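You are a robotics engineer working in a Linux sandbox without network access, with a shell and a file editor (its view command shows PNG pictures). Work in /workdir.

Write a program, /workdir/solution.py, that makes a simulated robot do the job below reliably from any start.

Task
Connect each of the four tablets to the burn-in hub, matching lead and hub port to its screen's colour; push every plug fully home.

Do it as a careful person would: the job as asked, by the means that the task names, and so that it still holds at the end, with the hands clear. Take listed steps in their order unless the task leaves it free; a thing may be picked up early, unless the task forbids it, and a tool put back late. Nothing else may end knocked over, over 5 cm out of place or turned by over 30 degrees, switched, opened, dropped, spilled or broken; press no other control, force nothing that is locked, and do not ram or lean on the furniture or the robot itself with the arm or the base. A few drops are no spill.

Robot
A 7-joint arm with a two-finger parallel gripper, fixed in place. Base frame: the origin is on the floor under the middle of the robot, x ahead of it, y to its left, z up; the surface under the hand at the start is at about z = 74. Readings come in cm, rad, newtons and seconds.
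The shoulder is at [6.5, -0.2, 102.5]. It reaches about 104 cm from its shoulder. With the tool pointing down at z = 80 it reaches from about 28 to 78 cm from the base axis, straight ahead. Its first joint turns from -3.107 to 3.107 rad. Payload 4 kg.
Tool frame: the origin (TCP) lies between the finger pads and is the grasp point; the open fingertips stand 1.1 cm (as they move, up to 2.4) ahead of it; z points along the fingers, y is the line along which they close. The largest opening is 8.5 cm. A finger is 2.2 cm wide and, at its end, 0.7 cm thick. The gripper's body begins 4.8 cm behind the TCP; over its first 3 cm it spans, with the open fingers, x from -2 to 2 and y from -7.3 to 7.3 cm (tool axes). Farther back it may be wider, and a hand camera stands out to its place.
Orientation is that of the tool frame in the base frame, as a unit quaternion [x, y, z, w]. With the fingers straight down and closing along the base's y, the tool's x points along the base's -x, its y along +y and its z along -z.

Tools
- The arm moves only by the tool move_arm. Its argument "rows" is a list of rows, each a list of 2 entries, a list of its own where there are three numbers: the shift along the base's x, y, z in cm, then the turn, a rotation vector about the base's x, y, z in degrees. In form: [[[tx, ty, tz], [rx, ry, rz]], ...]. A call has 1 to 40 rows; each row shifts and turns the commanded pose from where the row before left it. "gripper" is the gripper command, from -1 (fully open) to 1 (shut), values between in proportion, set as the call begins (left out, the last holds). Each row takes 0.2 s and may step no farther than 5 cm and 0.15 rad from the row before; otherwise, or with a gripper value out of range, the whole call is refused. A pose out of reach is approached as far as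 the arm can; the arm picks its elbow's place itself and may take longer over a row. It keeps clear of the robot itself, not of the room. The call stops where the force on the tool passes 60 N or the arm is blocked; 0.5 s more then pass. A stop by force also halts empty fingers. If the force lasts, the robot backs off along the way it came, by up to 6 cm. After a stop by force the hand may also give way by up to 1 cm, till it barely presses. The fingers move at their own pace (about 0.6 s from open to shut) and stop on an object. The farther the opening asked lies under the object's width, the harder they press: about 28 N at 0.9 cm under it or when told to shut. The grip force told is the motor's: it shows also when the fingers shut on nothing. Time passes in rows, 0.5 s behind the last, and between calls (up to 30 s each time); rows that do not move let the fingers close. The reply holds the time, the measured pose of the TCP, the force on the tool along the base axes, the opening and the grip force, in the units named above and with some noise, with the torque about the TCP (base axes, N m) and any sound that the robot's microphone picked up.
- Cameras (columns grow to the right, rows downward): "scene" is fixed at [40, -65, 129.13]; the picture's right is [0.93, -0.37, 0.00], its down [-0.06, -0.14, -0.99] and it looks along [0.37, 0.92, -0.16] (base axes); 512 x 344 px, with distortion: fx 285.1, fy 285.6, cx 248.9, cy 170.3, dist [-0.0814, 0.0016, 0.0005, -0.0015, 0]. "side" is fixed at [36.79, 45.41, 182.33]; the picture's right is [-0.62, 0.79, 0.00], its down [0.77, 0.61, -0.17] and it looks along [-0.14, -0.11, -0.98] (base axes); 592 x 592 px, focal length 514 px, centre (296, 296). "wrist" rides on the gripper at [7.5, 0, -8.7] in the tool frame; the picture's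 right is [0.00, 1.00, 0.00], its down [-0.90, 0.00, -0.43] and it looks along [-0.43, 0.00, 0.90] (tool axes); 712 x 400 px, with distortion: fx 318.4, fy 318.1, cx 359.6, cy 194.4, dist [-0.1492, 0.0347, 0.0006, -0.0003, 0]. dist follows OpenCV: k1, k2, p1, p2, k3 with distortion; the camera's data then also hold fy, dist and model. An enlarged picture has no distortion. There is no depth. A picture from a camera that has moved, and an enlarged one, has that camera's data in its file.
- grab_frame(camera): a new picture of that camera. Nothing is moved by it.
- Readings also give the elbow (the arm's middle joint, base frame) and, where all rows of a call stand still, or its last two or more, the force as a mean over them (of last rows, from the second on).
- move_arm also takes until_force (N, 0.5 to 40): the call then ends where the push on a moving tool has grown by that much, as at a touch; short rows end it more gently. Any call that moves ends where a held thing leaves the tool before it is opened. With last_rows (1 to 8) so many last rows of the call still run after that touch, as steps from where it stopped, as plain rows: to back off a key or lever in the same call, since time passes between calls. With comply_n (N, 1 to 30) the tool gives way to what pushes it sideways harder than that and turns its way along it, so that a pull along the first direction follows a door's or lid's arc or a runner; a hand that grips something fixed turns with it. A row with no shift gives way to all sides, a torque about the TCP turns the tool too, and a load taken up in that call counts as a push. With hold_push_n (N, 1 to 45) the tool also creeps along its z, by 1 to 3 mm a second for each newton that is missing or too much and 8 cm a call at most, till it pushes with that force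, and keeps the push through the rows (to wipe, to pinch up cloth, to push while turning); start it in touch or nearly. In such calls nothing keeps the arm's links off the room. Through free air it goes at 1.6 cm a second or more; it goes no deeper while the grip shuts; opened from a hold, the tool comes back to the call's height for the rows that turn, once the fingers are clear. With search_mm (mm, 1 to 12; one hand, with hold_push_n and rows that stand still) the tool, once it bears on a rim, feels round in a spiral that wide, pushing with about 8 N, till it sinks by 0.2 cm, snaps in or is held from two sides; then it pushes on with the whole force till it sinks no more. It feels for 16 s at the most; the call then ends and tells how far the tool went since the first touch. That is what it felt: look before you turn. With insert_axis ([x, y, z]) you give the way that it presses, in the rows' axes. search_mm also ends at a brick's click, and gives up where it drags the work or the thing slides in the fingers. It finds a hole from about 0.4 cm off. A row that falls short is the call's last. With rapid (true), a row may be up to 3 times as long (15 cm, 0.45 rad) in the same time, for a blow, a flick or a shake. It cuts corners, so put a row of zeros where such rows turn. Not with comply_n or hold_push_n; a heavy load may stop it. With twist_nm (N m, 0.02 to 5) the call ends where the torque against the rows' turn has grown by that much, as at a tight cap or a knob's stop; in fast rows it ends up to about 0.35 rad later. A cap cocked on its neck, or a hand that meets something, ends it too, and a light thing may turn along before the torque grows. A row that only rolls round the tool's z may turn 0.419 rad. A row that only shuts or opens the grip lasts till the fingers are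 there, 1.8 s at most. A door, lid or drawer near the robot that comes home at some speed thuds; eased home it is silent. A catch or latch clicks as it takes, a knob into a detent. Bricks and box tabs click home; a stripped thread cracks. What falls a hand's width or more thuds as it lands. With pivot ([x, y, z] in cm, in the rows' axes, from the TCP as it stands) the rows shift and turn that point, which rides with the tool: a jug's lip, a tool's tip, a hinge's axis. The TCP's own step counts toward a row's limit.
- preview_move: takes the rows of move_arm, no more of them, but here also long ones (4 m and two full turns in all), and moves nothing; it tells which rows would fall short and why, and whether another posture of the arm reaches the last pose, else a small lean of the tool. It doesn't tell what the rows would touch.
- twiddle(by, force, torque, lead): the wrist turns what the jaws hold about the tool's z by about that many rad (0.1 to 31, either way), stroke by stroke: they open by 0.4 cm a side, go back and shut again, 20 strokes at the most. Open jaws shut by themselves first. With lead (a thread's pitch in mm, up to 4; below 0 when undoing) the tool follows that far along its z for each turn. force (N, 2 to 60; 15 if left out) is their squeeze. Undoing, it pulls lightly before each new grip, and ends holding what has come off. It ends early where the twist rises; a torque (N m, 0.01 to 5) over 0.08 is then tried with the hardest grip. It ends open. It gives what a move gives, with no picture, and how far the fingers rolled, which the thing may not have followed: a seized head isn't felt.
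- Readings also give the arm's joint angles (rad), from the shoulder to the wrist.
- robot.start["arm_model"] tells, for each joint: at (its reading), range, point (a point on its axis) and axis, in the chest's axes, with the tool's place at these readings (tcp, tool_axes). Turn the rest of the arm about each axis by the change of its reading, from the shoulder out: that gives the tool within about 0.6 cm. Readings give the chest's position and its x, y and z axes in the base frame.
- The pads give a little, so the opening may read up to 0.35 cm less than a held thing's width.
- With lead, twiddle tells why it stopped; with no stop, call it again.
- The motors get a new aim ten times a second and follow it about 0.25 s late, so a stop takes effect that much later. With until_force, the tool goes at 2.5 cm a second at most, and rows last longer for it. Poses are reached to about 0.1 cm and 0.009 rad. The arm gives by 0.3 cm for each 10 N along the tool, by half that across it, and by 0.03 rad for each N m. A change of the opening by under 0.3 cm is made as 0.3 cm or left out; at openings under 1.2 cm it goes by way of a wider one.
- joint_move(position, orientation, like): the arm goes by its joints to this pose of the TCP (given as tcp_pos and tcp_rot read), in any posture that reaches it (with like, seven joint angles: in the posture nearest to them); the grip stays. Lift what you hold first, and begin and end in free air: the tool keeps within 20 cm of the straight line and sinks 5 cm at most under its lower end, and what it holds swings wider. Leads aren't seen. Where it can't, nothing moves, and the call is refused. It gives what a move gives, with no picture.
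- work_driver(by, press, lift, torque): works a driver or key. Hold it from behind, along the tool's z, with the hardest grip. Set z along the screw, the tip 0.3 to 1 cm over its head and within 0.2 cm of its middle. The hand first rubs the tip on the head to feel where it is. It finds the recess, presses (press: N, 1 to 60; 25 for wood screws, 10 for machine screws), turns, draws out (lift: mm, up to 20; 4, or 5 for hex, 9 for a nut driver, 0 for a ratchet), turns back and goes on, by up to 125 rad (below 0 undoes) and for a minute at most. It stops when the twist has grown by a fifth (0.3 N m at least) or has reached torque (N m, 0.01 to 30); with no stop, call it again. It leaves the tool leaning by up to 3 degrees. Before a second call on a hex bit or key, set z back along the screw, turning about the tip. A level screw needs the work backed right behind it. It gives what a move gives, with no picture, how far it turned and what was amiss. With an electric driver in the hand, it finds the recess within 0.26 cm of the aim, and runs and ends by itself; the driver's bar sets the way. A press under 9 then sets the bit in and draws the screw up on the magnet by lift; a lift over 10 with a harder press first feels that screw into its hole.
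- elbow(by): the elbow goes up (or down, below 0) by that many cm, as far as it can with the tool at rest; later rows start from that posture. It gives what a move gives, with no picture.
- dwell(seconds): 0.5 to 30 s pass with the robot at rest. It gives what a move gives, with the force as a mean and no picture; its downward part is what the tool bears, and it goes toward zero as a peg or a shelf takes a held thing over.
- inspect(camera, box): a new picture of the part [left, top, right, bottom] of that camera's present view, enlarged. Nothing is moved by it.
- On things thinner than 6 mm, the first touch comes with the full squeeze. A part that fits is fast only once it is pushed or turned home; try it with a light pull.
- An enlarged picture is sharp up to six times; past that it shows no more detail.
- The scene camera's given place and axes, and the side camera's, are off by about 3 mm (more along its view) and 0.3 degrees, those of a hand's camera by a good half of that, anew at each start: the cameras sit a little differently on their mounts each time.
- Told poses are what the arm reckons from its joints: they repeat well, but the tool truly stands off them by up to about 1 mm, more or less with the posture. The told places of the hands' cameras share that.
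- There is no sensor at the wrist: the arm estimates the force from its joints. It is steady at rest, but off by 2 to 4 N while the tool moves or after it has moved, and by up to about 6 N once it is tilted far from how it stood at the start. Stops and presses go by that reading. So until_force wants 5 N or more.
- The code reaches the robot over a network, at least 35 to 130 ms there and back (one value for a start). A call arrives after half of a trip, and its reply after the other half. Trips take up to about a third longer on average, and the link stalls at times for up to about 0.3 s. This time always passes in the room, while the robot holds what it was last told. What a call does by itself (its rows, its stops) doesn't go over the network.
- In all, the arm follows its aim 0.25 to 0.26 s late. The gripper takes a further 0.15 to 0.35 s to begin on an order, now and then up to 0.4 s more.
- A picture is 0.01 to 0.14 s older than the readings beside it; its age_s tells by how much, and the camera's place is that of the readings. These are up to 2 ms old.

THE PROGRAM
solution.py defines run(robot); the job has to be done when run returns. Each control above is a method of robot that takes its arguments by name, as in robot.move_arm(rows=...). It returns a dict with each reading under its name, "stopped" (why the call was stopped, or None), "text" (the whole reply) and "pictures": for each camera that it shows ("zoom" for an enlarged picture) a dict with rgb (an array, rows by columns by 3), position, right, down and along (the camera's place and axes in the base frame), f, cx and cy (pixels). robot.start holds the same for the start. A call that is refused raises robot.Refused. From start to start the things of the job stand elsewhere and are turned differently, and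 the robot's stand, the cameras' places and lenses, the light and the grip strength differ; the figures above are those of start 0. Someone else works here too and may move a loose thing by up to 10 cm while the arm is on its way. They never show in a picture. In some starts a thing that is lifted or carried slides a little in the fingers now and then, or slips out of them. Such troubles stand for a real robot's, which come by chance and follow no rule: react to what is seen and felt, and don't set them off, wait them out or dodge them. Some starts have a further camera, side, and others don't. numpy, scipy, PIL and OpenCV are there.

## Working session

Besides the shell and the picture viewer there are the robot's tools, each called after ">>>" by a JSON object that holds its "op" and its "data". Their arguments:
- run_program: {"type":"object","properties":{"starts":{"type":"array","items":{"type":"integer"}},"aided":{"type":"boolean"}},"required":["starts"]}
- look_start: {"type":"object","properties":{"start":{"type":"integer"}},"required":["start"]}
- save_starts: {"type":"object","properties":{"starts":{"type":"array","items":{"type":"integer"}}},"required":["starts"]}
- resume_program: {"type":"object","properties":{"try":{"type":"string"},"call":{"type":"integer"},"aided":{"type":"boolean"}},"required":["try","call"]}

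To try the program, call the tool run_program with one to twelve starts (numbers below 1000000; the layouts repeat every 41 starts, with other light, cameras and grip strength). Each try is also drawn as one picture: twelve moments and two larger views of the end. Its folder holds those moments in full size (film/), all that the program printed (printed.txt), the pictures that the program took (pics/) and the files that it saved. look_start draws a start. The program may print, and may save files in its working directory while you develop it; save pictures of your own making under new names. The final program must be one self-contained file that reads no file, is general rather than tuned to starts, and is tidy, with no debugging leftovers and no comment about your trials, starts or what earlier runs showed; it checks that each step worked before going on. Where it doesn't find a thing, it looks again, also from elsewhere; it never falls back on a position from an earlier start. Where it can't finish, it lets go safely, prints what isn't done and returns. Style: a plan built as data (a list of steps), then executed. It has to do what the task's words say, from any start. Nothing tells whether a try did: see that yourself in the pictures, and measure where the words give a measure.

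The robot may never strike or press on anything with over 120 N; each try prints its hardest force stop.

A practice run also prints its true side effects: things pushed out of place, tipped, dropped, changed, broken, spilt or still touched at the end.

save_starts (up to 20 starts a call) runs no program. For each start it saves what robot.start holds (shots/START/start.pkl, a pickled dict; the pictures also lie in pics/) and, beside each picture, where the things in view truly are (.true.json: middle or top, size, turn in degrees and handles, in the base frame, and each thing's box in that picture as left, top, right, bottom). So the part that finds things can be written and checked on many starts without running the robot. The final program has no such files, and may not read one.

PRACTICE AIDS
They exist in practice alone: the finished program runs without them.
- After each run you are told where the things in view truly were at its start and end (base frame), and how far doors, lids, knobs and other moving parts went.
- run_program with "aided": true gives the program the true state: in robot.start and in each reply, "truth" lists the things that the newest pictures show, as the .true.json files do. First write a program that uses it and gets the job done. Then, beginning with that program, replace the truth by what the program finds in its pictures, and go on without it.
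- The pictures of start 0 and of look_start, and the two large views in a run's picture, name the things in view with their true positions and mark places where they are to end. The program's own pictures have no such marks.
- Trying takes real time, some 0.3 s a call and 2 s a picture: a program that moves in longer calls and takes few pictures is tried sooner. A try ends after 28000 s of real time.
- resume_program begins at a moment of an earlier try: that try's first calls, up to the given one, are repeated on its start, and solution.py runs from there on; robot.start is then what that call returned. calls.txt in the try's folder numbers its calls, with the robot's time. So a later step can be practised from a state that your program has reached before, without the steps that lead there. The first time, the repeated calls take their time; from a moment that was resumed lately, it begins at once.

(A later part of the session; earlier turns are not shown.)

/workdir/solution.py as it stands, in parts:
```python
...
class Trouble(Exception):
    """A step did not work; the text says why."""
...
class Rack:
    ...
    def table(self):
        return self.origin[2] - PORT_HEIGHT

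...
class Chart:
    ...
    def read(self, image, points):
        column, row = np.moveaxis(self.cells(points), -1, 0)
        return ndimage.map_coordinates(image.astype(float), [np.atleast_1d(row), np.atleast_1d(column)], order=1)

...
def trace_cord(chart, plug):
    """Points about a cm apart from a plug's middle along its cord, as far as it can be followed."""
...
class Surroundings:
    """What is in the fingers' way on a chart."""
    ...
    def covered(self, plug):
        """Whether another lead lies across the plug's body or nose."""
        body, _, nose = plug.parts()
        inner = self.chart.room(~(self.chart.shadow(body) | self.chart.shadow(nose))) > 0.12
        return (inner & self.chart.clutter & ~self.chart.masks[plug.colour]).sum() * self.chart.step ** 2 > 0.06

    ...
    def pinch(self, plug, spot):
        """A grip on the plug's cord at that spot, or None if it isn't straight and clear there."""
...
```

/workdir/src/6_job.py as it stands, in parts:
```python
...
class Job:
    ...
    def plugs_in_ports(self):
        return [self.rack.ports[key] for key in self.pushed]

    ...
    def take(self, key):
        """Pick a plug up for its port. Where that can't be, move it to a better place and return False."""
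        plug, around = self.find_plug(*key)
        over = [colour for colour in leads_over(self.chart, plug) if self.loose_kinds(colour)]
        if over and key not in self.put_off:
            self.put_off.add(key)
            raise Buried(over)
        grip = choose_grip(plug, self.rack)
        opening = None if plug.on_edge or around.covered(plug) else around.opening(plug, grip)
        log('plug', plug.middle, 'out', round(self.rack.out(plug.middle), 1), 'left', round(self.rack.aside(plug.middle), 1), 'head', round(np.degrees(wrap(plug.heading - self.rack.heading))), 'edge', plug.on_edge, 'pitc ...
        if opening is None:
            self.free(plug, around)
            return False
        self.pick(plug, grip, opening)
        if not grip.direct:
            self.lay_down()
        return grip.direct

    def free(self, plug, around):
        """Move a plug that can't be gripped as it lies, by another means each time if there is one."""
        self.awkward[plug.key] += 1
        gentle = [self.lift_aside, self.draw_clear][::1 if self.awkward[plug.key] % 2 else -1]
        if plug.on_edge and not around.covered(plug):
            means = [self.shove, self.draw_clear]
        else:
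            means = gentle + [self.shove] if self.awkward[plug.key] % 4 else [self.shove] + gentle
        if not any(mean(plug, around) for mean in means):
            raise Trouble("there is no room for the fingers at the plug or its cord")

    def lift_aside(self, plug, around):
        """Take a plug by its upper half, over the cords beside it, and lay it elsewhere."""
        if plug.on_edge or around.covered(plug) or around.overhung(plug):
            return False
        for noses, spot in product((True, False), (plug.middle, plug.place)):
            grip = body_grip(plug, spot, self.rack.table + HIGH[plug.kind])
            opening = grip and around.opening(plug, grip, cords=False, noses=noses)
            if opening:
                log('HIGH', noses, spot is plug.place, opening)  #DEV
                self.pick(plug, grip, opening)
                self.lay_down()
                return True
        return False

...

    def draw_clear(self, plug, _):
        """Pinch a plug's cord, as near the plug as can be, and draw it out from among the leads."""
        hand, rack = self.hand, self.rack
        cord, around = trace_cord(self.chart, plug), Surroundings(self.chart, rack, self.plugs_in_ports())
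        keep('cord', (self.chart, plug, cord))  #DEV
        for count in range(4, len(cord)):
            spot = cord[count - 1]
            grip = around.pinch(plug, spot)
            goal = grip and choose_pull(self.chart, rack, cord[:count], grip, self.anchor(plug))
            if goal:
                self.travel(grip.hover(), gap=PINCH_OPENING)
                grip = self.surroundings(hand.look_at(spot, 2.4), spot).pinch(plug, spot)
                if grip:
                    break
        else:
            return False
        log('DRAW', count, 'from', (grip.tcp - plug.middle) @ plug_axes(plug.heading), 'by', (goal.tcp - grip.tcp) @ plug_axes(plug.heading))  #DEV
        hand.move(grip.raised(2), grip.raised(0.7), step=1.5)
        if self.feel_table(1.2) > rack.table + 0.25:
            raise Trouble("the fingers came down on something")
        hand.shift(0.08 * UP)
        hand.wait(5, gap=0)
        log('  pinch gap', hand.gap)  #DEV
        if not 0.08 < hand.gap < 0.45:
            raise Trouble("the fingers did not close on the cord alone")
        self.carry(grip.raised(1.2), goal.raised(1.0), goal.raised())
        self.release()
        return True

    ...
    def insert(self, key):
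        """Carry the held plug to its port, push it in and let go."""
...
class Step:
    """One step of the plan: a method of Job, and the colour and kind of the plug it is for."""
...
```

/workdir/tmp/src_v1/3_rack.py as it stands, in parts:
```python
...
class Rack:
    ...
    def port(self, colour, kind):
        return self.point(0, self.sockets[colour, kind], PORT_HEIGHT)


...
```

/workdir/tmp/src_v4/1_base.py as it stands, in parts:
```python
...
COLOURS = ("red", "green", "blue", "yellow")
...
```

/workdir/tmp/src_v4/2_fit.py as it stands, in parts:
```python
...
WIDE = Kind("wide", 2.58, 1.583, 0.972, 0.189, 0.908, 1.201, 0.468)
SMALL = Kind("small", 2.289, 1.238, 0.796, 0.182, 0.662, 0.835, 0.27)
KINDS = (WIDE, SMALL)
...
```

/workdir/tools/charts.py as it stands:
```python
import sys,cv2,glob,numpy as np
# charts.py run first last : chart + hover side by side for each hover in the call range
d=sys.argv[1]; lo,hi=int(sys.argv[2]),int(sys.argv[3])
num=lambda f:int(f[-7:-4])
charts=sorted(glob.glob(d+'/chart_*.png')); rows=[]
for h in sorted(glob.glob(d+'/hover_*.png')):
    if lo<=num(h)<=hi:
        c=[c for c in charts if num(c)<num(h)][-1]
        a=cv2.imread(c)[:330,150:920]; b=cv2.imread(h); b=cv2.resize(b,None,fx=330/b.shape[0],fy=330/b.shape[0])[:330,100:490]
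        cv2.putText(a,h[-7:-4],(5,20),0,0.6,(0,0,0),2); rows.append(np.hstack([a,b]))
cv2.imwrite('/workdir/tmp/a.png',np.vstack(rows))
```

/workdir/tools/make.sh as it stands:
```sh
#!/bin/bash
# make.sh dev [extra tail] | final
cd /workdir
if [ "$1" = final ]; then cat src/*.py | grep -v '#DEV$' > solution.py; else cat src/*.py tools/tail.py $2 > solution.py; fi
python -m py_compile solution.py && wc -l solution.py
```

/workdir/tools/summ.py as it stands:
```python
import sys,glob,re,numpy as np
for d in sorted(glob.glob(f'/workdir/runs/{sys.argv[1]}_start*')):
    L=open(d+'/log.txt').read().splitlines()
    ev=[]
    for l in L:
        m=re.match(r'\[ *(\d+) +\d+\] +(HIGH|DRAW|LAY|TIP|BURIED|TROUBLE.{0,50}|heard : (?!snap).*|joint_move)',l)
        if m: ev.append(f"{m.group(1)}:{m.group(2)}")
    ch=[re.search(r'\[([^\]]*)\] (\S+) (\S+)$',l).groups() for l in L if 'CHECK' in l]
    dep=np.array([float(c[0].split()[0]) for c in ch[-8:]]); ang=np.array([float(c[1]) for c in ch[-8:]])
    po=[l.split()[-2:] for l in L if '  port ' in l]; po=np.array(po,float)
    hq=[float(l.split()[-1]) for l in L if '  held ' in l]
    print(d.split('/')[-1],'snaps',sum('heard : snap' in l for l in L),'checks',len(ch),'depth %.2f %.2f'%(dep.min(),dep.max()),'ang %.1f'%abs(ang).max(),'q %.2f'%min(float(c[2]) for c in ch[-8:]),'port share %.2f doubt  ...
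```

```bash
cd /workdir && grep -E "^1(2[7-9]|3[0-1]) " runs/024_start49/calls.txt; cat > tmp/exp_res.py <<'EOF'


def build_plan(job):
    job.pushed = {("red", WIDE), ("yellow", SMALL)}
    job.put_off = {("yellow", WIDE)}
    job.awkward.update({key: 3 for key in product(COLOURS, KINDS)})
    keys = [("red", SMALL), ("yellow", WIDE), ("blue", WIDE), ("blue", SMALL), ("green", WIDE), ("green", SMALL)]
    return [Step("connect", key) for key in keys] + [Step("check", key) for key in product(COLOURS, KINDS)]
EOF
tools/make.sh dev tmp/exp_res.py; sed -i 's/(HIGH|DRAW|/(HIGH|SHOVE|DRAW|/' tools/summ.py
```

```text
127 146.5 s move_arm
128 148.3 s move_arm
129 148.4 s grab_frame
130 148.6 s inspect
131 151.8 s move_arm
1552 solution.py
```

>>> {"op": "resume_program", "data": {"try": "024_start49", "call": 129}}

```text
start 49: the program crashed; ended at 196 s after 45 calls; force stops 0; side effects: none; picture: runs/025_start49/film.png
truly, at the start (base frame, cm): red lead middle [32.9, 16.8, 74.3]; wide red plug middle [49.1, 15.3, 74.4], turned -55.0 degrees; small red plug middle [40.2, 28.1, 74.4], turned -55.0 degrees; green lead middle [27.9, 39.5, 74.1]; wide green plug middle [43.4, 37.0, 74.4], turned -69.0 degrees; small green plug middle [37.9, 51.6, 74.4], turned -69.0 degrees; blue lead middle [27.5, -11.6, 74.1]; wide blue plug middle [36.9, 1.0, 74.4], turned -67.0 degrees; small blue plug middle [43.1, -13.3, 74.4], turned -67.0 degrees; yellow lead middle [29.8, 20.0, 74.2]; wide yellow plug middle [45.5, 21.0, 74.4], turned -116.0 degrees; small yellow plug middle [38.6, 7.0, 74.4], turned -116.0 degrees; burn-in hub middle [62.5, 13.0, 77.1], turned -90.0 degrees; blue screen tablet middle [68.3, -4.5, 77.1], turned -90.0 degrees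; green screen tablet middle [68.3, 30.5, 77.1], turned -90.0 degrees
truly, at the end (base frame, cm): red lead middle [41.8, 7.4, 74.7]; wide red plug middle [55.7, 18.4, 77.1], turned -90.0 degrees; small red plug middle [38.9, 17.9, 74.4], turned 3.0 degrees; green lead middle [27.9, 39.5, 74.1]; wide green plug middle [43.4, 37.0, 74.4], turned -69.0 degrees; small green plug middle [37.9, 51.6, 74.4], turned -69.0 degrees; blue lead middle [27.7, -11.9, 74.1]; wide blue plug middle [38.3, -2.7, 74.4], turned -84.0 degrees; small blue plug middle [43.1, -13.3, 74.4], turned -67.0 degrees; yellow lead middle [40.1, -3.8, 75.0]; wide yellow plug middle [42.6, 18.5, 74.4], turned -36.0 degrees; small yellow plug middle [55.7, -20.5, 77.1], turned -91.0 degrees; burn-in hub middle [62.5, 13.0, 77.1], turned -90.0 degrees
Traceback (most recent call last):
  File "solution.py", line 1542, in run
    try: _run(_Spy(robot))
         ~~~~^^^^^^^^^^^^^
  File "solution.py", line 1505, in run
    execute(job, build_plan(job))
    ~~~~~~~^^^^^^^^^^^^^^^^^^^^^^
  File "solution.py", line 1481, in execute
    step.run(job)
    ~~~~~~~~^^^^^
  File "solution.py", line 1452, in run
    return getattr(job, self.action)(*([self.key] if self.key else []))
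           ~~~~~~~~~~~~~~~~~~~~~~~~~^^^^^^^^^^^^^^^^^^^^^^^^^^^^^^^^^^^
  File "solution.py", line 1091, in connect
    if self.take(key):
       ~~~~~~~~~^^^^^
  File "solution.py", line 1212, in take
    plug, around = self.find_plug(*key)
                   ~~~~~~~~~~~~~~^^^^^^
  File "solution.py", line 1147, in find_plug
    for glimpse in sorted(self.glimpse_plugs(colour), key=lambda plug: plug.kind is not kind):
                          ~~~~~~~~~~~~~~~~~~^^^^^^^^
  File "solution.py", line 1134, in glimpse_plugs
    plugs = [match_plug(self.hand.look_at(seed, 6), self.rack, colour, self.loose_kinds(colour), seed, 1.2)
             ~~~~~~~~~~^^^^^^^^^^^^^^^^^^^^^^^^^^^^^^^^^^^^^^^^^^^^^^^^^^^^^^^^^^^^^^^^^^^^^^^^^^^^^^^^^^^^
  File "solution.py", line 831, in match_plug
    log('  match', colour, plug.kind.name, 'EDGE' * plug.on_edge, round(best[0] * chart.step ** 2, 2), round(filled, 2), round(plug.quality, 2))  #DEV
                                           ~~~~~~~^~~~~~~~~~~~~~
TypeError: can't multiply sequence by non-int of type 'numpy.bool'
```

```bash
cd /workdir && sed -i "s/'EDGE' \* plug.on_edge/'EDGE' * bool(plug.on_edge)/" src/4_table.py && tools/make.sh dev tmp/exp_res.py
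```

```text
1552 solution.py
```

>>> {"op": "resume_program", "data": {"try": "024_start49", "call": 129}}

```text
start 49: the program ran to its end; ended at 663 s after 416 calls; force stops 0; side effects: none; picture: runs/026_start49/film.png
truly, at the start (base frame, cm): red lead middle [32.9, 16.8, 74.3]; wide red plug middle [49.1, 15.3, 74.4], turned -55.0 degrees; small red plug middle [40.2, 28.1, 74.4], turned -55.0 degrees; green lead middle [27.9, 39.5, 74.1]; wide green plug middle [43.4, 37.0, 74.4], turned -69.0 degrees; small green plug middle [37.9, 51.6, 74.4], turned -69.0 degrees; blue lead middle [27.5, -11.6, 74.1]; wide blue plug middle [36.9, 1.0, 74.4], turned -67.0 degrees; small blue plug middle [43.1, -13.3, 74.4], turned -67.0 degrees; yellow lead middle [29.8, 20.0, 74.2]; wide yellow plug middle [45.5, 21.0, 74.4], turned -116.0 degrees; small yellow plug middle [38.6, 7.0, 74.4], turned -116.0 degrees; burn-in hub middle [62.5, 13.0, 77.1], turned -90.0 degrees; blue screen tablet middle [68.3, -4.5, 77.1], turned -90.0 degrees; green screen tablet middle [68.3, 30.5, 77.1], turned -90.0 degrees
truly, at the end (base frame, cm): red lead middle [49.4, 26.3, 76.0]; wide red plug middle [55.7, 18.4, 77.1], turned -90.0 degrees; small red plug middle [55.7, 46.5, 77.1], turned -89.0 degrees; green lead middle [42.4, 20.5, 75.3]; wide green plug middle [55.7, 11.2, 77.1], turned -90.0 degrees; small green plug middle [55.7, 30.5, 77.1], turned -90.0 degrees; blue lead middle [42.4, 5.8, 75.2]; wide blue plug middle [55.7, 14.8, 77.1], turned -90.0 degrees; small blue plug middle [55.7, -4.5, 77.1], turned -90.0 degrees; yellow lead middle [45.3, -3.2, 75.0]; wide yellow plug middle [55.7, 7.6, 77.1], turned -92.0 degrees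; small yellow plug middle [55.7, -20.4, 77.0], turned -90.0 degrees; burn-in hub middle [62.6, 13.0, 77.1], turned -90.0 degrees
All eight plugs are home.
```

```bash
cd /workdir && d=$(ls -d runs/*_start49 | tail -1); echo $d; grep -E "HIGH|SHOVE|DRAW|LAY|BURIED|TROUBLE|==.*(connect|locate)|plug \[|stopped" $d/log.txt | cut -c1-150; python tools/charts.py $d 30 175
```

```text
runs/026_start49
[  0     0] == locate 0
[ 29   189]     stopped: stopped in row 21: the force on the tool changed by as much as was asked; the commanded pose now lies on the row's line, as f
[ 37   192] == connect the small red plug 0
[ 47   202] plug [38.953 17.658 74.487] out 17.6 left 4.7 head 93 edge False pitch -0.0 direct True covered False None
[ 47   202] SHOVE [-1. -0.  0.]
[ 60   220] BURIED it lies under the yellow lead
[ 60   220] == connect the wide yellow plug 0
[ 70   230] plug [41.644 14.44  74.363] out 14.9 left 1.4 head 58 edge False pitch -0.0 direct True covered False None
[ 70   230] SHOVE [-0.  1.  0.]
[ 83   247] plug [38.014 16.392 74.388] out 18.6 left 3.4 head 71 edge False pitch -0.0 direct True covered False None
[ 83   247] HIGH False True 2.797341439266911
[ 87   256] LAY 13.4 0.4 True 0
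[103   277] plug [42.498 13.419 74.374] out 14.1 left 0.4 head 23 edge False pitch -0.0 direct True covered False 2.8
[131   310] == connect the small red plug 0
[141   319] plug [36.079 14.703 74.422] out 20.5 left 1.7 head 86 edge False pitch -0.0 direct True covered False 2.5
[168   360] == connect the wide blue plug 0
[181   374] plug [41.163 -3.041 74.534] out 15.5 left -16.0 head 8 edge False pitch -0.0 direct True covered False None
[181   374] SHOVE [ 0. -1.  0.]
[195   392] plug [42.506 -6.948 74.541] out 14.2 left -20.0 head 2 edge False pitch -0.0 direct True covered False None
[195   392] HIGH True False 2.7871609996565168
[199   401] LAY 7.6 -19.8 True 0
[214   421] plug [49.019 -6.733 74.559] out 7.7 left -19.8 head 0 edge False pitch -0.0 direct True covered False 2.8
[242   458] == connect the small blue plug 0
[254   470] plug [ 43.542 -13.31   74.35 ] out 13.2 left -26.3 head -31 edge False pitch -0.0 direct True covered True None
[254   470] SHOVE [-1. -0.  0.]
[267   487] plug [ 40.403 -12.116  74.386] out 16.4 left -25.1 head -35 edge False pitch -0.0 direct True covered False 2.4
[294   520] == connect the wide green plug 0
[305   529] plug [43.031 36.875 74.68 ] out 13.4 left 23.9 head 20 edge False pitch -0.0 direct True covered False 2.8
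[332   568] == connect the small green plug 0
[342   577] plug [37.847 49.657 74.524] out 18.5 left 36.7 head 77 edge False pitch -0.0 direct True covered False 2.4
```

View /workdir/tmp/a.png

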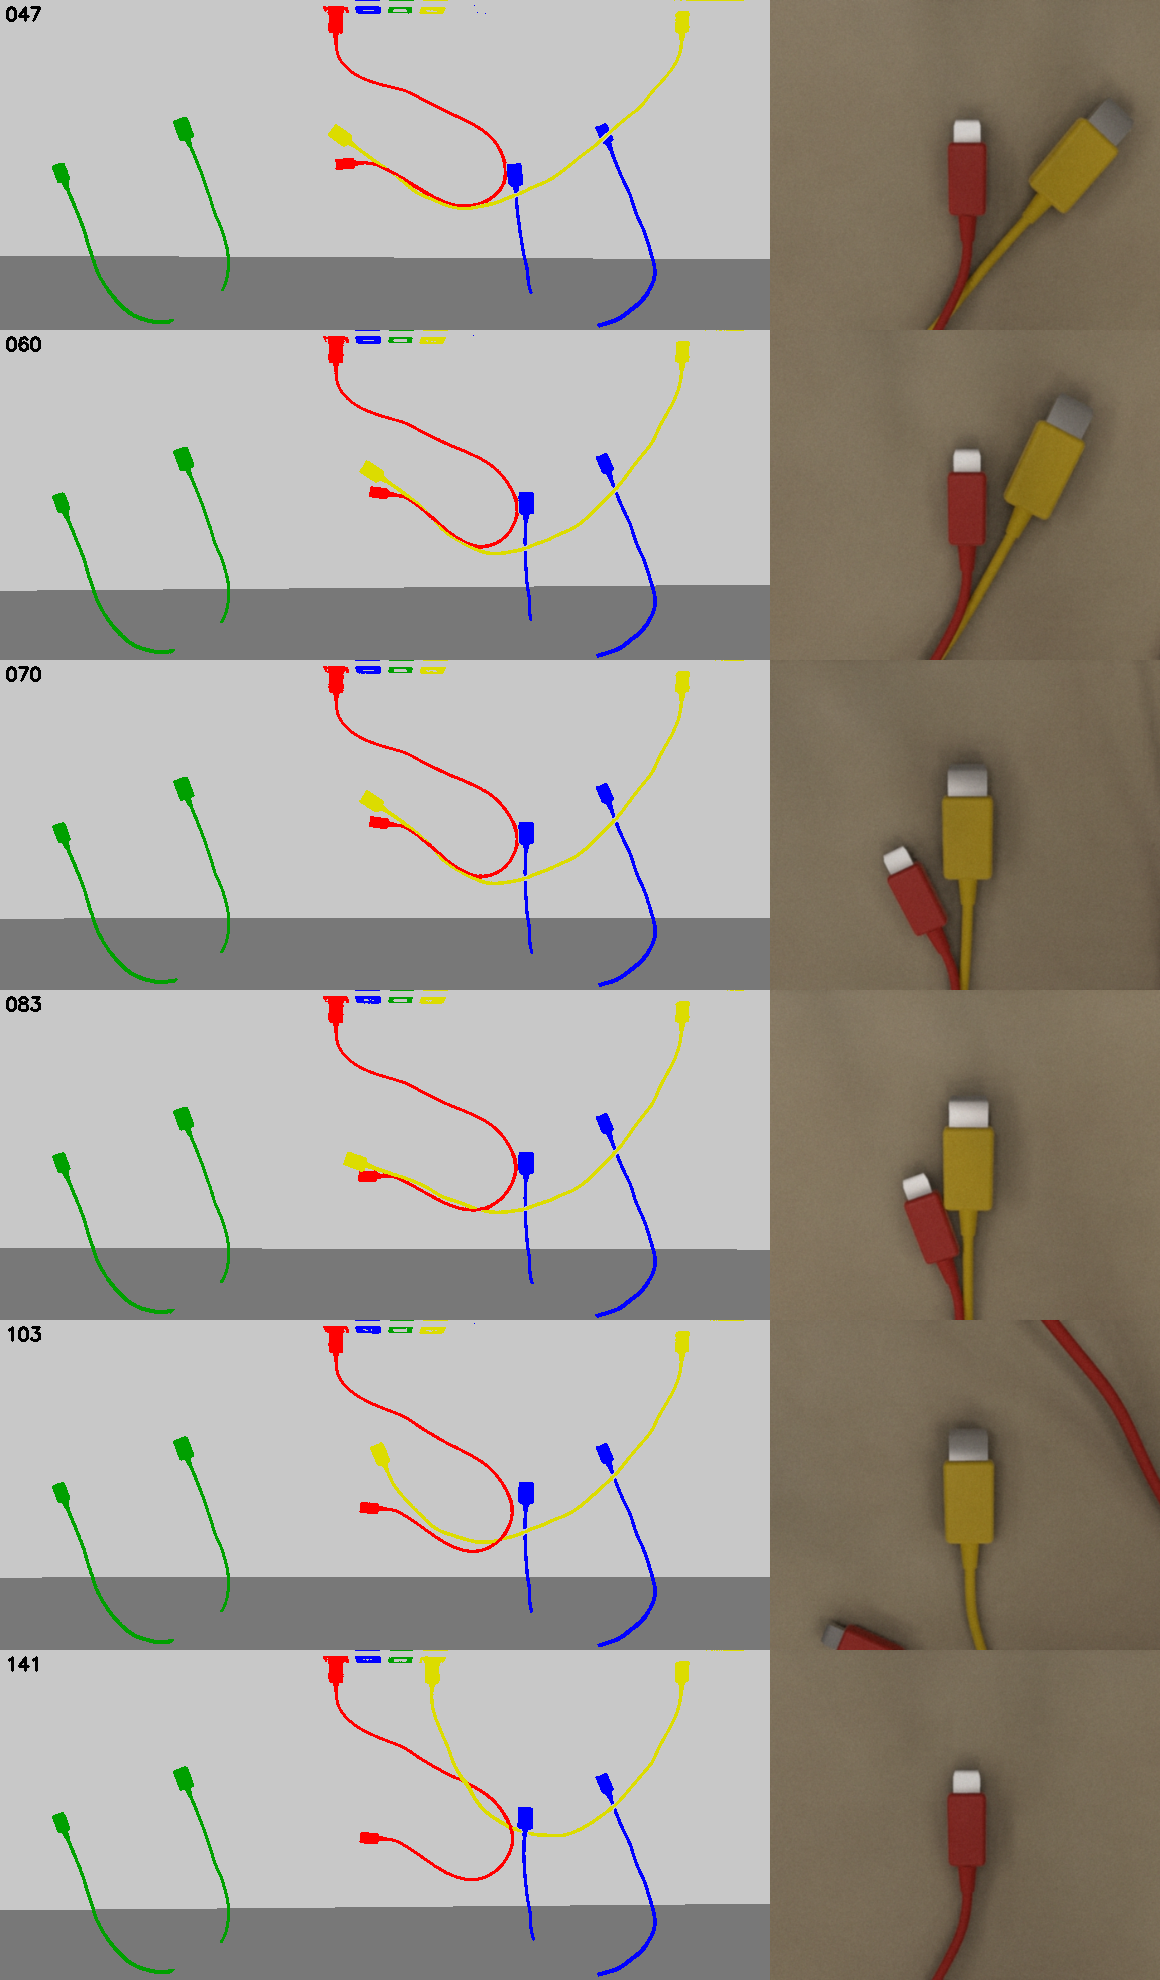

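```bash
cd /workdir && python - <<'EOF'
def sub(f,a,b):
    s=open(f).read(); assert s.count(a)==1,(f,a,s.count(a)); open(f,'w').write(s.replace(a,b))
def between(f,a,b,new):
    s=open(f).read(); i=s.index(a); j=s.index(b,i); open(f,'w').write(s[:i]+new+s[j:])
J='src/6_job.py'
between(J,"    def free(self","    def lift_aside",'''    def free(self, plug, around):
        """Move a plug that can't be gripped as it lies. The means take turns at going first."""
        turn = self.awkward[plug.key] % 4
        self.awkward[plug.key] += 1
        means = [self.draw_clear, self.lift_aside] if turn % 2 else [self.lift_aside, self.draw_clear]
        to_tip = plug.on_edge and not around.covered(plug)
        means.insert(0 if to_tip or turn == 3 else 2, self.shove)
        if not any(mean(plug, around) for mean in means):
            raise Trouble("there is no room for the fingers at the plug or its cord")

''')
sub(J,'''    def draw_clear(self, plug, _):''','''    def draw_clear(self, plug, around):''')
sub(J,'''        cord, around = trace_cord(self.chart, plug), Surroundings(self.chart, rack, self.plugs_in_ports())
''','''        cord, table = trace_cord(self.chart, plug), Surroundings(self.chart, rack, around.seated)
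''')
sub(J,"            grip = around.pinch(plug, spot)\n","            grip = table.pinch(plug, spot)\n")
sub(J,'''        """Pick a plug up for its port. Where that can't be, move it to a better place and return False."""''',
      '''        """Pick a plug up for its port, or else move it to a better place and return False."""''')
EOF
tools/make.sh final; awk 'length>110{print FILENAME":"FNR": "length}' solution.py; python - <<'EOF'
import ast,re,collections
s=open('/workdir/solution.py').read(); t=ast.parse(s)
names=set()
for n in ast.walk(t):
    if isinstance(n,(ast.FunctionDef,ast.ClassDef)): names.add(n.name)
    if isinstance(n,ast.Name) and isinstance(n.ctx,ast.Store): names.add(n.id)
    if isinstance(n,ast.alias): names.add(n.asname or n.name)
    if isinstance(n,ast.Attribute) and isinstance(n.ctx,ast.Store): names.add(n.attr)
print([n for n in names if len(re.findall(r'\b'+n+r'\b',s))<2])
EOF
tools/make.sh dev
```

```text
1480 solution.py
solution.py:277: 121
solution.py:327: 112
solution.py:441: 113
solution.py:458: 113
solution.py:514: 114
solution.py:678: 116
solution.py:768: 113
solution.py:782: 111
solution.py:898: 111
solution.py:945: 112
solution.py:958: 115
solution.py:971: 112
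solution.py:1024: 120
solution.py:1029: 111
solution.py:1063: 115
solution.py:1123: 111
solution.py:1239: 112
solution.py:1386: 112
solution.py:1446: 146
['__str__']
1543 solution.py
```

>>> {"op": "run_program", "data": {"starts": [49,197,205,207,208,209,210,211,212,214,215,216]}}

```text
start 49: the program ran to its end; ended at 520 s after 440 calls; force stops 0; side effects: none; picture: runs/027_start49/film.png
truly, at the start (base frame, cm): red lead middle [32.9, 16.8, 74.3]; wide red plug middle [49.1, 15.3, 74.4], turned -55.0 degrees; small red plug middle [40.2, 28.1, 74.4], turned -55.0 degrees; green lead middle [27.9, 39.5, 74.1]; wide green plug middle [43.4, 37.0, 74.4], turned -69.0 degrees; small green plug middle [37.9, 51.6, 74.4], turned -69.0 degrees; blue lead middle [27.5, -11.6, 74.1]; wide blue plug middle [36.9, 1.0, 74.4], turned -67.0 degrees; small blue plug middle [43.1, -13.3, 74.4], turned -67.0 degrees; yellow lead middle [29.8, 20.0, 74.2]; wide yellow plug middle [45.5, 21.0, 74.4], turned -116.0 degrees; small yellow plug middle [38.6, 7.0, 74.4], turned -116.0 degrees; burn-in hub middle [62.5, 13.0, 77.1], turned -90.0 degrees; blue screen tablet middle [68.3, -4.5, 77.1], turned -90.0 degrees; green screen tablet middle [68.3, 30.5, 77.1], turned -90.0 degrees
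truly, at the end (base frame, cm): red lead middle [44.6, 30.8, 75.3]; wide red plug middle [55.7, 18.4, 77.1], turned -89.0 degrees; small red plug middle [55.7, 46.5, 77.1], turned -90.0 degrees; green lead middle [43.0, 24.1, 75.4]; wide green plug middle [55.7, 11.2, 77.1], turned -91.0 degrees; small green plug middle [55.7, 30.5, 77.1], turned -90.0 degrees; blue lead middle [42.4, 5.4, 75.2]; wide blue plug middle [55.7, 14.8, 77.1], turned -90.0 degrees; small blue plug middle [55.7, -4.5, 77.1], turned -90.0 degrees; yellow lead middle [43.4, -6.4, 75.3]; wide yellow plug middle [55.7, 7.6, 77.1], turned -90.0 degrees; small yellow plug middle [55.7, -20.5, 77.1], turned -91.0 degrees; burn-in hub middle [62.6, 13.0, 77.1], turned -90.0 degrees
All eight plugs are home.

start 197: the program ran to its end; ended at 541 s after 464 calls; force stops 0; side effects: none; picture: runs/027_start197/film.png
truly, at the start (base frame, cm): red lead middle [36.6, 5.5, 74.2]; wide red plug middle [50.8, -1.2, 74.4], turned -83.0 degrees; small red plug middle [49.6, 14.4, 74.4], turned -83.0 degrees; green lead middle [25.0, 18.4, 73.8]; wide green plug middle [37.2, 8.6, 74.5], turned -97.0 degrees; small green plug middle [39.7, 23.9, 74.4], turned -99.0 degrees; blue lead middle [29.8, -26.6, 74.2]; wide blue plug middle [41.6, -16.2, 74.4], turned -79.0 degrees; small blue plug middle [44.7, -31.5, 74.4], turned -79.0 degrees; yellow lead middle [35.5, -7.9, 74.3]; wide yellow plug middle [46.3, 3.2, 74.4], turned -77.0 degrees; small yellow plug middle [51.0, -11.7, 74.4], turned -75.0 degrees; burn-in hub middle [62.5, -2.0, 77.1], turned -90.0 degrees; green screen tablet middle [68.3, 15.5, 77.1], turned -90.0 degrees; blue screen tablet middle [68.3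, -19.5, 77.1], turned -90.0 degrees
truly, at the end (base frame, cm): red lead middle [43.4, 16.7, 75.2]; wide red plug middle [55.7, 3.4, 77.1], turned -90.0 degrees; small red plug middle [55.7, 31.5, 77.1], turned -90.0 degrees; green lead middle [42.3, 5.4, 75.4]; wide green plug middle [55.7, -3.8, 77.1], turned -90.0 degrees; small green plug middle [55.7, 15.5, 77.1], turned -90.0 degrees; blue lead middle [43.2, -13.6, 75.3]; wide blue plug middle [55.7, -0.2, 77.1], turned -89.0 degrees; small blue plug middle [55.7, -19.5, 77.1], turned -90.0 degrees; yellow lead middle [43.8, -19.5, 75.4]; wide yellow plug middle [55.7, -7.4, 77.1], turned -90.0 degrees; small yellow plug middle [55.7, -35.5, 77.0], turned -90.0 degrees; burn-in hub middle [62.5, -2.0, 77.1], turned -90.0 degrees
A try to connect the small blue plug failed: the arm fell short of its aim (stopped in row 7: the held thing left the tool; the commanded pose is now the measured one).
All eight plugs are home.

start 205: the program ran to its end; ended at 406 s after 366 calls; force stops 0; side effects: none; picture: runs/027_start205/film.png
truly, at the start (base frame, cm): red lead middle [18.6, 41.7, 74.3]; wide red plug middle [34.4, 43.4, 74.4], turned -58.0 degrees; small red plug middle [25.1, 55.9, 74.4], turned -55.0 degrees; green lead middle [-0.6, 61.0, 74.2]; wide green plug middle [15.0, 63.0, 74.4], turned -53.0 degrees; small green plug middle [5.6, 75.4, 74.4], turned -53.0 degrees; blue lead middle [43.8, 20.1, 74.2]; wide blue plug middle [52.1, 33.5, 74.4], turned -61.0 degrees; small blue plug middle [59.6, 19.8, 74.4], turned -61.0 degrees; yellow lead middle [23.4, 41.2, 74.2]; wide yellow plug middle [32.5, 54.2, 74.4], turned -64.0 degrees; small yellow plug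 middle [38.9, 39.9, 74.4], turned -64.0 degrees; burn-in hub middle [42.0, 60.5, 77.1], turned -45.0 degrees
truly, at the end (base frame, cm): red lead middle [15.9, 59.8, 75.2]; wide red plug middle [33.4, 59.5, 77.1], turned -45.0 degrees; small red plug middle [13.6, 79.3, 77.1], turned -44.0 degrees; green lead middle [20.2, 55.4, 75.4]; wide green plug middle [38.5, 54.4, 77.1], turned -45.0 degrees; small green plug middle [24.9, 68.1, 77.1], turned -45.0 degrees; blue lead middle [36.2, 39.1, 75.5]; wide blue plug middle [36.0, 56.9, 77.1], turned -44.0 degrees; small blue plug middle [49.6, 43.3, 77.1], turned -45.0 degrees; yellow lead middle [41.6, 34.1, 75.2]; wide yellow plug middle [41.1, 51.8, 77.1], turned -45.0 degrees; small yellow plug middle [61.0, 32.0, 77.1], turned -45.0 degrees; burn-in hub middle [42.1, 60.5, 77.1], turned -45.0 degrees
All eight plugs are home.

start 207: the program ran to its end; ended at 643 s after 547 calls; force stops 0; side effects: none; picture: runs/027_start207/film.png
truly, at the start (base frame, cm): red lead middle [34.2, 6.8, 74.2]; wide red plug middle [49.8, 4.9, 74.4], turned -68.0 degrees; small red plug middle [43.7, 19.3, 74.4], turned -67.0 degrees; green lead middle [32.9, 34.3, 74.2]; wide green plug middle [45.7, 25.1, 74.4], turned -96.0 degrees; small green plug middle [47.3, 40.6, 74.4], turned -96.0 degrees; blue lead middle [35.2, -15.8, 74.3]; wide blue plug middle [50.4, -11.5, 74.4], turned -104.0 degrees; small blue plug middle [46.7, -26.6, 74.4], turned -104.0 degrees; yellow lead middle [34.0, -3.3, 74.4]; wide yellow plug middle [49.0, 0.2, 74.5], turned -104.0 degrees; small yellow plug middle [45.2, -14.5, 74.4], turned -106.0 degrees
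truly, at the end (base frame, cm): red lead middle [43.5, 21.4, 75.2]; wide red plug middle [55.7, 8.4, 77.1], turned -90.0 degrees; small red plug middle [55.7, 36.5, 77.1], turned -89.0 degrees; green lead middle [43.4, 14.6, 75.5]; wide green plug middle [55.7, 1.2, 77.1], turned -90.0 degrees; small green plug middle [55.7, 20.5, 77.1], turned -90.0 degrees; blue lead middle [42.4, -5.5, 75.2]; wide blue plug middle [55.7, 4.8, 77.1], turned -90.0 degrees; small blue plug middle [55.7, -14.6, 77.1], turned -90.0 degrees; yellow lead middle [43.4, -16.3, 75.3]; wide yellow plug middle [55.7, -2.4, 77.1], turned -90.0 degrees; small yellow plug middle [55.7, -30.5, 77.1], turned -90.0 degrees; burn-in hub middle [62.6, 3.0, 77.1], turned -90.0 degrees
A try to check the small blue plug failed: the plug is not in its port.
All eight plugs are home.

start 208: the program ran to its end; ended at 463 s after 416 calls; force stops 0; side effects: none; picture: runs/027_start208/film.png
truly, at the start (base frame, cm): red lead middle [15.8, 44.9, 74.2]; wide red plug middle [30.4, 41.6, 74.4], turned -78.0 degrees; small red plug middle [27.1, 56.8, 74.4], turned -78.0 degrees; green lead middle [-0.3, 56.5, 74.2]; wide green plug middle [15.2, 53.8, 74.4], turned -70.0 degrees; small green plug middle [9.9, 68.5, 74.4], turned -70.0 degrees; blue lead middle [37.4, 27.0, 74.4]; wide blue plug middle [49.4, 37.3, 74.4], turned -77.0 degrees; small blue plug middle [52.2, 21.9, 74.4], turned -79.0 degrees; yellow lead middle [36.6, 27.5, 74.2]; wide yellow plug middle [43.5, 42.4, 74.4], turned -57.0 degrees; small yellow plug middle [51.5, 29.0, 74.4], turned -57.0 degrees
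truly, at the end (base frame, cm): red lead middle [22.4, 53.1, 75.2]; wide red plug middle [40.5, 52.4, 77.1], turned -45.0 degrees; small red plug middle [20.7, 72.3, 77.1], turned -45.0 degrees; green lead middle [29.3, 44.7, 75.4]; wide green plug middle [45.6, 47.3, 77.1], turned -45.0 degrees; small green plug middle [31.9, 61.0, 77.1], turned -45.0 degrees; blue lead middle [40.0, 34.1, 75.2]; wide blue plug middle [43.0, 49.9, 77.1], turned -45.0 degrees; small blue plug middle [56.7, 36.2, 77.1], turned -45.0 degrees; yellow lead middle [49.4, 26.1, 75.3]; wide yellow plug middle [48.1, 44.8, 77.1], turned -45.0 degrees; small yellow plug middle [68.0, 24.9, 77.1], turned -45.0 degrees; burn-in hub middle [49.2, 53.4, 77.1], turned -45.0 degrees
All eight plugs are home.

start 209: the program ran to its end; ended at 440 s after 381 calls; force stops 0; side effects: none; picture: runs/027_start209/film.png
truly, at the start (base frame, cm): red lead middle [32.4, 35.6, 74.3]; wide red plug middle [48.7, 36.7, 74.4], turned -60.0 degrees; small red plug middle [39.3, 49.2, 74.4], turned -57.0 degrees; green lead middle [24.3, 46.6, 74.2]; wide green plug middle [38.0, 54.2, 74.4], turned -36.0 degrees; small green plug middle [24.6, 62.3, 74.4], turned -30.0 degrees; blue lead middle [61.7, 6.9, 74.2]; wide blue plug middle [61.3, 22.6, 74.4], turned -28.0 degrees; small blue plug middle [75.0, 15.3, 74.4], turned -28.0 degrees; yellow lead middle [34.9, 34.8, 74.3]; wide yellow plug middle [45.5, 48.8, 74.4], turned -62.0 degrees; small yellow plug middle [48.7, 32.7, 74.4], turned -59.0 degrees
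truly, at the end (base frame, cm): red lead middle [33.9, 52.4, 75.2]; wide red plug middle [47.6, 52.4, 77.1], turned -44.0 degrees; small red plug middle [27.7, 72.3, 77.1], turned -44.0 degrees; green lead middle [35.3, 46.2, 75.1]; wide green plug middle [52.7, 47.3, 77.1], turned -46.0 degrees; small green plug middle [39.1, 61.0, 77.1], turned -45.0 degrees; blue lead middle [47.4, 33.7, 75.2]; wide blue plug middle [50.1, 49.8, 77.1], turned -45.0 degrees; small blue plug middle [63.8, 36.2, 77.1], turned -45.0 degrees; yellow lead middle [55.9, 33.8, 75.8]; wide yellow plug middle [55.2, 44.7, 77.1], turned -45.0 degrees; small yellow plug middle [75.1, 24.9, 77.1], turned -46.0 degrees; burn-in hub middle [56.3, 53.4, 77.1], turned -45.0 degrees
All eight plugs are home.

start 210: the program ran to its end; ended at 410 s after 365 calls; force stops 0; side effects: none; picture: runs/027_start210/film.png
truly, at the start (base frame, cm): red lead middle [24.6, 46.0, 74.2]; wide red plug middle [39.8, 49.5, 74.4], turned -47.0 degrees; small red plug middle [29.4, 61.1, 74.4], turned -47.0 degrees; green lead middle [11.9, 56.5, 74.2]; wide green plug middle [24.0, 66.9, 74.4], turned -19.0 degrees; small green plug middle [9.2, 71.8, 74.4], turned -19.0 degrees; blue lead middle [58.4, 11.1, 74.2]; wide blue plug middle [58.1, 26.8, 74.4], turned -29.0 degrees; small blue plug middle [71.8, 19.3, 74.4], turned -29.0 degrees; yellow lead middle [26.7, 34.1, 74.2]; wide yellow plug middle [30.8, 49.3, 74.4], turned -45.0 degrees; small yellow plug middle [41.9, 38.3, 74.4], turned -45.0 degrees
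truly, at the end (base frame, cm): red lead middle [26.2, 56.6, 75.2]; wide red plug middle [44.0, 55.9, 77.1], turned -45.0 degrees; small red plug middle [24.2, 75.8, 77.1], turned -44.0 degrees; green lead middle [31.2, 51.3, 75.5]; wide green plug middle [49.1, 50.9, 77.1], turned -45.0 degrees; small green plug middle [35.5, 64.5, 77.1], turned -45.0 degrees; blue lead middle [46.9, 35.6, 75.4]; wide blue plug middle [46.6, 53.4, 77.1], turned -45.0 degrees; small blue plug middle [60.3, 39.7, 77.1], turned -45.0 degrees; yellow lead middle [52.2, 30.6, 75.2]; wide yellow plug middle [51.7, 48.3, 77.1], turned -45.0 degrees; small yellow plug middle [71.6, 28.4, 77.1], turned -46.0 degrees; burn-in hub middle [52.7, 57.0, 77.1], turned -45.0 degrees
All eight plugs are home.

start 211: the program ran to its end; ended at 388 s after 377 calls; force stops 0; side effects: none; picture: runs/027_start211/film.png
truly, at the start (base frame, cm): red lead middle [12.6, 46.4, 74.2]; wide red plug middle [28.3, 44.4, 74.4], turned -66.0 degrees; small red plug middle [22.1, 58.7, 74.4], turned -66.0 degrees; green lead middle [5.6, 48.8, 74.3]; wide green plug middle [21.5, 48.9, 74.4], turned -63.0 degrees; small green plug middle [13.5, 62.3, 74.4], turned -60.0 degrees; blue lead middle [35.4, 14.1, 74.2]; wide blue plug middle [40.1, 29.1, 74.4], turned -52.0 degrees; small blue plug middle [50.8, 17.6, 74.4], turned -49.0 degrees; yellow lead middle [28.4, 28.0, 74.3]; wide yellow plug middle [37.8, 42.3, 74.4], turned -61.0 degrees; small yellow plug middle [43.3, 25.5, 74.4], turned -59.0 degrees; burn-in hub middle [42.1, 53.4, 77.1], turned -45.0 degrees; blue screen tablet middle [58.5, 45.1, 77.1], turned -45.0 degrees
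truly, at the end (base frame, cm): red lead middle [14.8, 53.6, 75.3]; wide red plug middle [33.4, 52.4, 77.1], turned -45.0 degrees; small red plug middle [13.6, 72.3, 77.1], turned -45.0 degrees; green lead middle [21.7, 45.3, 75.1]; wide green plug middle [38.5, 47.3, 77.1], turned -46.0 degrees; small green plug middle [24.9, 61.0, 77.1], turned -45.0 degrees; blue lead middle [36.3, 31.6, 75.3]; wide blue plug middle [36.0, 49.9, 77.1], turned -45.0 degrees; small blue plug middle [49.6, 36.2, 77.1], turned -45.0 degrees; yellow lead middle [41.1, 28.3, 75.3]; wide yellow plug middle [41.1, 44.8, 77.1], turned -45.0 degrees; small yellow plug middle [61.0, 24.9, 77.1], turned -45.0 degrees; burn-in hub middle [42.1, 53.4, 77.1], turned -45.0 degrees
All eight plugs are home.

start 212: the program ran to its end; ended at 533 s after 455 calls; force stops 0; side effects: none; picture: runs/027_start212/film.png
truly, at the start (base frame, cm): red lead middle [27.7, 30.5, 74.3]; wide red plug middle [40.1, 40.9, 74.4], turned -24.0 degrees; small red plug middle [25.2, 45.6, 74.4], turned -19.0 degrees; green lead middle [-1.0, 68.1, 74.2]; wide green plug middle [14.7, 66.5, 74.4], turned -66.0 degrees; small green plug middle [8.4, 80.8, 74.4], turned -66.0 degrees; blue lead middle [39.8, 11.9, 74.0]; wide blue plug middle [35.5, 27.1, 74.5], turned -14.0 degrees; small blue plug middle [50.7, 23.2, 74.4], turned -15.0 degrees; yellow lead middle [29.5, 29.9, 74.2]; wide yellow plug middle [33.2, 45.1, 74.4], turned -43.0 degrees; small yellow plug middle [44.5, 34.4, 74.4], turned -42.0 degrees; blue screen tablet middle [62.1, 48.7, 77.1], turned -45.0 degrees; yellow screen tablet middle [73.4, 37.4, 77.1], turned -45.0 degrees; burn-in hub middle [45.6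, 56.9, 77.1], turned -45.0 degrees
truly, at the end (base frame, cm): red lead middle [19.2, 56.4, 75.2]; wide red plug middle [36.9, 56.0, 77.1], turned -45.0 degrees; small red plug middle [17.1, 75.8, 77.1], turned -45.0 degrees; green lead middle [24.0, 51.5, 75.5]; wide green plug middle [42.0, 50.9, 77.1], turned -45.0 degrees; small green plug middle [28.4, 64.5, 77.2], turned -45.0 degrees; blue lead middle [36.1, 38.1, 75.3]; wide blue plug middle [39.5, 53.4, 77.1], turned -45.0 degrees; small blue plug middle [53.2, 39.8, 77.1], turned -45.0 degrees; yellow lead middle [45.7, 29.8, 75.2]; wide yellow plug middle [44.6, 48.3, 77.1], turned -44.0 degrees; small yellow plug middle [64.5, 28.5, 77.1], turned -46.0 degrees; burn-in hub middle [45.6, 57.0, 77.1], turned -45.0 degrees
All eight plugs are home.

start 214: the program ran to its end; ended at 400 s after 369 calls; force stops 0; side effects: none; picture: runs/027_start214/film.png
truly, at the start (base frame, cm): red lead middle [34.0, 2.2, 74.2]; wide red plug middle [49.5, -0.8, 74.4], turned -71.0 degrees; small red plug middle [44.5, 13.9, 74.4], turned -71.0 degrees; green lead middle [34.2, 20.3, 74.2]; wide green plug middle [49.9, 20.8, 74.4], turned -58.0 degrees; small green plug middle [41.7, 34.1, 74.4], turned -58.0 degrees; blue lead middle [28.5, -26.8, 74.2]; wide blue plug middle [44.2, -27.8, 74.4], turned -123.0 degrees; small blue plug middle [35.7, -40.9, 74.4], turned -123.0 degrees; yellow lead middle [37.5, -22.8, 74.2]; wide yellow plug middle [51.2, -15.0, 74.4], turned -90.0 degrees; small yellow plug middle [51.2, -30.6, 74.4], turned -90.0 degrees; green screen tablet middle [68.3, 10.5, 77.1], turned -90.0 degrees; burn-in hub middle [62.5, -7.0, 77.1], turned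 -90.0 degrees; red screen tablet middle [68.3, 26.5, 77.1], turned -90.0 degrees
truly, at the end (base frame, cm): red lead middle [43.5, 11.4, 75.2]; wide red plug middle [55.7, -1.6, 77.1], turned -90.0 degrees; small red plug middle [55.7, 26.5, 77.1], turned -90.0 degrees; green lead middle [43.4, 4.4, 75.5]; wide green plug middle [55.7, -8.8, 77.1], turned -90.0 degrees; small green plug middle [55.7, 10.5, 77.1], turned -90.0 degrees; blue lead middle [42.3, -14.4, 75.2]; wide blue plug middle [55.7, -5.2, 77.1], turned -90.0 degrees; small blue plug middle [55.7, -24.4, 77.1], turned -90.0 degrees; yellow lead middle [43.4, -26.2, 75.2]; wide yellow plug middle [55.7, -12.4, 77.1], turned -90.0 degrees; small yellow plug middle [55.7, -40.6, 77.1], turned -90.0 degrees; burn-in hub middle [62.5, -7.0, 77.1], turned -90.0 degrees
All eight plugs are home.

start 215: the program ran to its end; ended at 518 s after 450 calls; force stops 0; side effects: none; picture: runs/027_start215/film.png
truly, at the start (base frame, cm): red lead middle [34.6, 36.0, 74.3]; wide red plug middle [45.8, 47.0, 74.4], turned -17.0 degrees; small red plug middle [30.8, 51.3, 74.4], turned -16.0 degrees; green lead middle [11.7, 48.5, 74.1]; wide green plug middle [26.9, 52.8, 74.4], turned -44.0 degrees; small green plug middle [15.8, 63.7, 74.4], turned -44.0 degrees; blue lead middle [47.1, 26.0, 74.3]; wide blue plug middle [46.7, 41.6, 74.4], turned -27.0 degrees; small blue plug middle [60.5, 34.4, 74.4], turned -27.0 degrees; yellow lead middle [38.6, 32.2, 74.2]; wide yellow plug middle [39.1, 48.1, 74.4], turned -32.0 degrees; small yellow plug middle [52.3, 39.7, 74.4], turned -32.0 degrees
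truly, at the end (base frame, cm): red lead middle [24.8, 59.4, 75.2]; wide red plug middle [40.5, 59.5, 77.1], turned -45.0 degrees; small red plug middle [20.6, 79.3, 77.1], turned -44.0 degrees; green lead middle [27.7, 54.0, 75.3]; wide green plug middle [45.6, 54.4, 77.1], turned -46.0 degrees; small green plug middle [31.9, 68.1, 77.1], turned -45.0 degrees; blue lead middle [41.0, 40.2, 75.2]; wide blue plug middle [43.0, 56.9, 77.1], turned -45.0 degrees; small blue plug middle [56.7, 43.3, 77.1], turned -45.0 degrees; yellow lead middle [50.3, 32.7, 75.3]; wide yellow plug middle [48.1, 51.8, 77.1], turned -45.0 degrees; small yellow plug middle [68.0, 32.0, 77.1], turned -45.0 degrees; burn-in hub middle [49.2, 60.5, 77.1], turned -45.0 degrees
All eight plugs are home.

start 216: the program ran to its end; ended at 578 s after 475 calls; force stops 0; side effects: none; picture: runs/027_start216/film.png
truly, at the start (base frame, cm): red lead middle [22.3, 38.2, 74.3]; wide red plug middle [35.9, 44.6, 74.4], turned -35.0 degrees; small red plug middle [24.0, 54.3, 74.4], turned -34.0 degrees; green lead middle [8.3, 54.2, 74.2]; wide green plug middle [23.3, 59.1, 74.4], turned -42.0 degrees; small green plug middle [11.7, 69.5, 74.4], turned -42.0 degrees; blue lead middle [37.8, 23.6, 74.2]; wide blue plug middle [49.2, 34.4, 74.4], turned -77.0 degrees; small blue plug middle [52.9, 19.3, 74.4], turned -77.0 degrees; yellow lead middle [32.8, 26.3, 74.4]; wide yellow plug middle [40.0, 39.8, 74.4], turned -57.0 degrees; small yellow plug middle [48.8, 27.2, 74.4], turned -61.0 degrees; burn-in hub middle [49.1, 53.4, 77.1], turned -45.0 degrees
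truly, at the end (base frame, cm): red lead middle [22.5, 53.2, 75.2]; wide red plug middle [40.5, 52.4, 77.1], turned -45.0 degrees; small red plug middle [20.6, 72.3, 77.1], turned -45.0 degrees; green lead middle [27.8, 47.3, 75.5]; wide green plug middle [45.6, 47.3, 77.1], turned -45.0 degrees; small green plug middle [32.0, 61.0, 77.1], turned -45.0 degrees; blue lead middle [39.9, 34.2, 75.3]; wide blue plug middle [43.0, 49.9, 77.1], turned -45.0 degrees; small blue plug middle [56.7, 36.2, 77.1], turned -45.0 degrees; yellow lead middle [48.6, 27.1, 75.4]; wide yellow plug middle [48.1, 44.8, 77.1], turned -45.0 degrees; small yellow plug middle [68.0, 24.9, 77.1], turned -45.0 degrees; burn-in hub middle [49.2, 53.4, 77.1], turned -45.0 degrees
A try to connect the small blue plug failed: the arm fell short of its aim (stopped in row 8: the held thing left the tool; the commanded pose is now the measured one).
All eight plugs are home.
```

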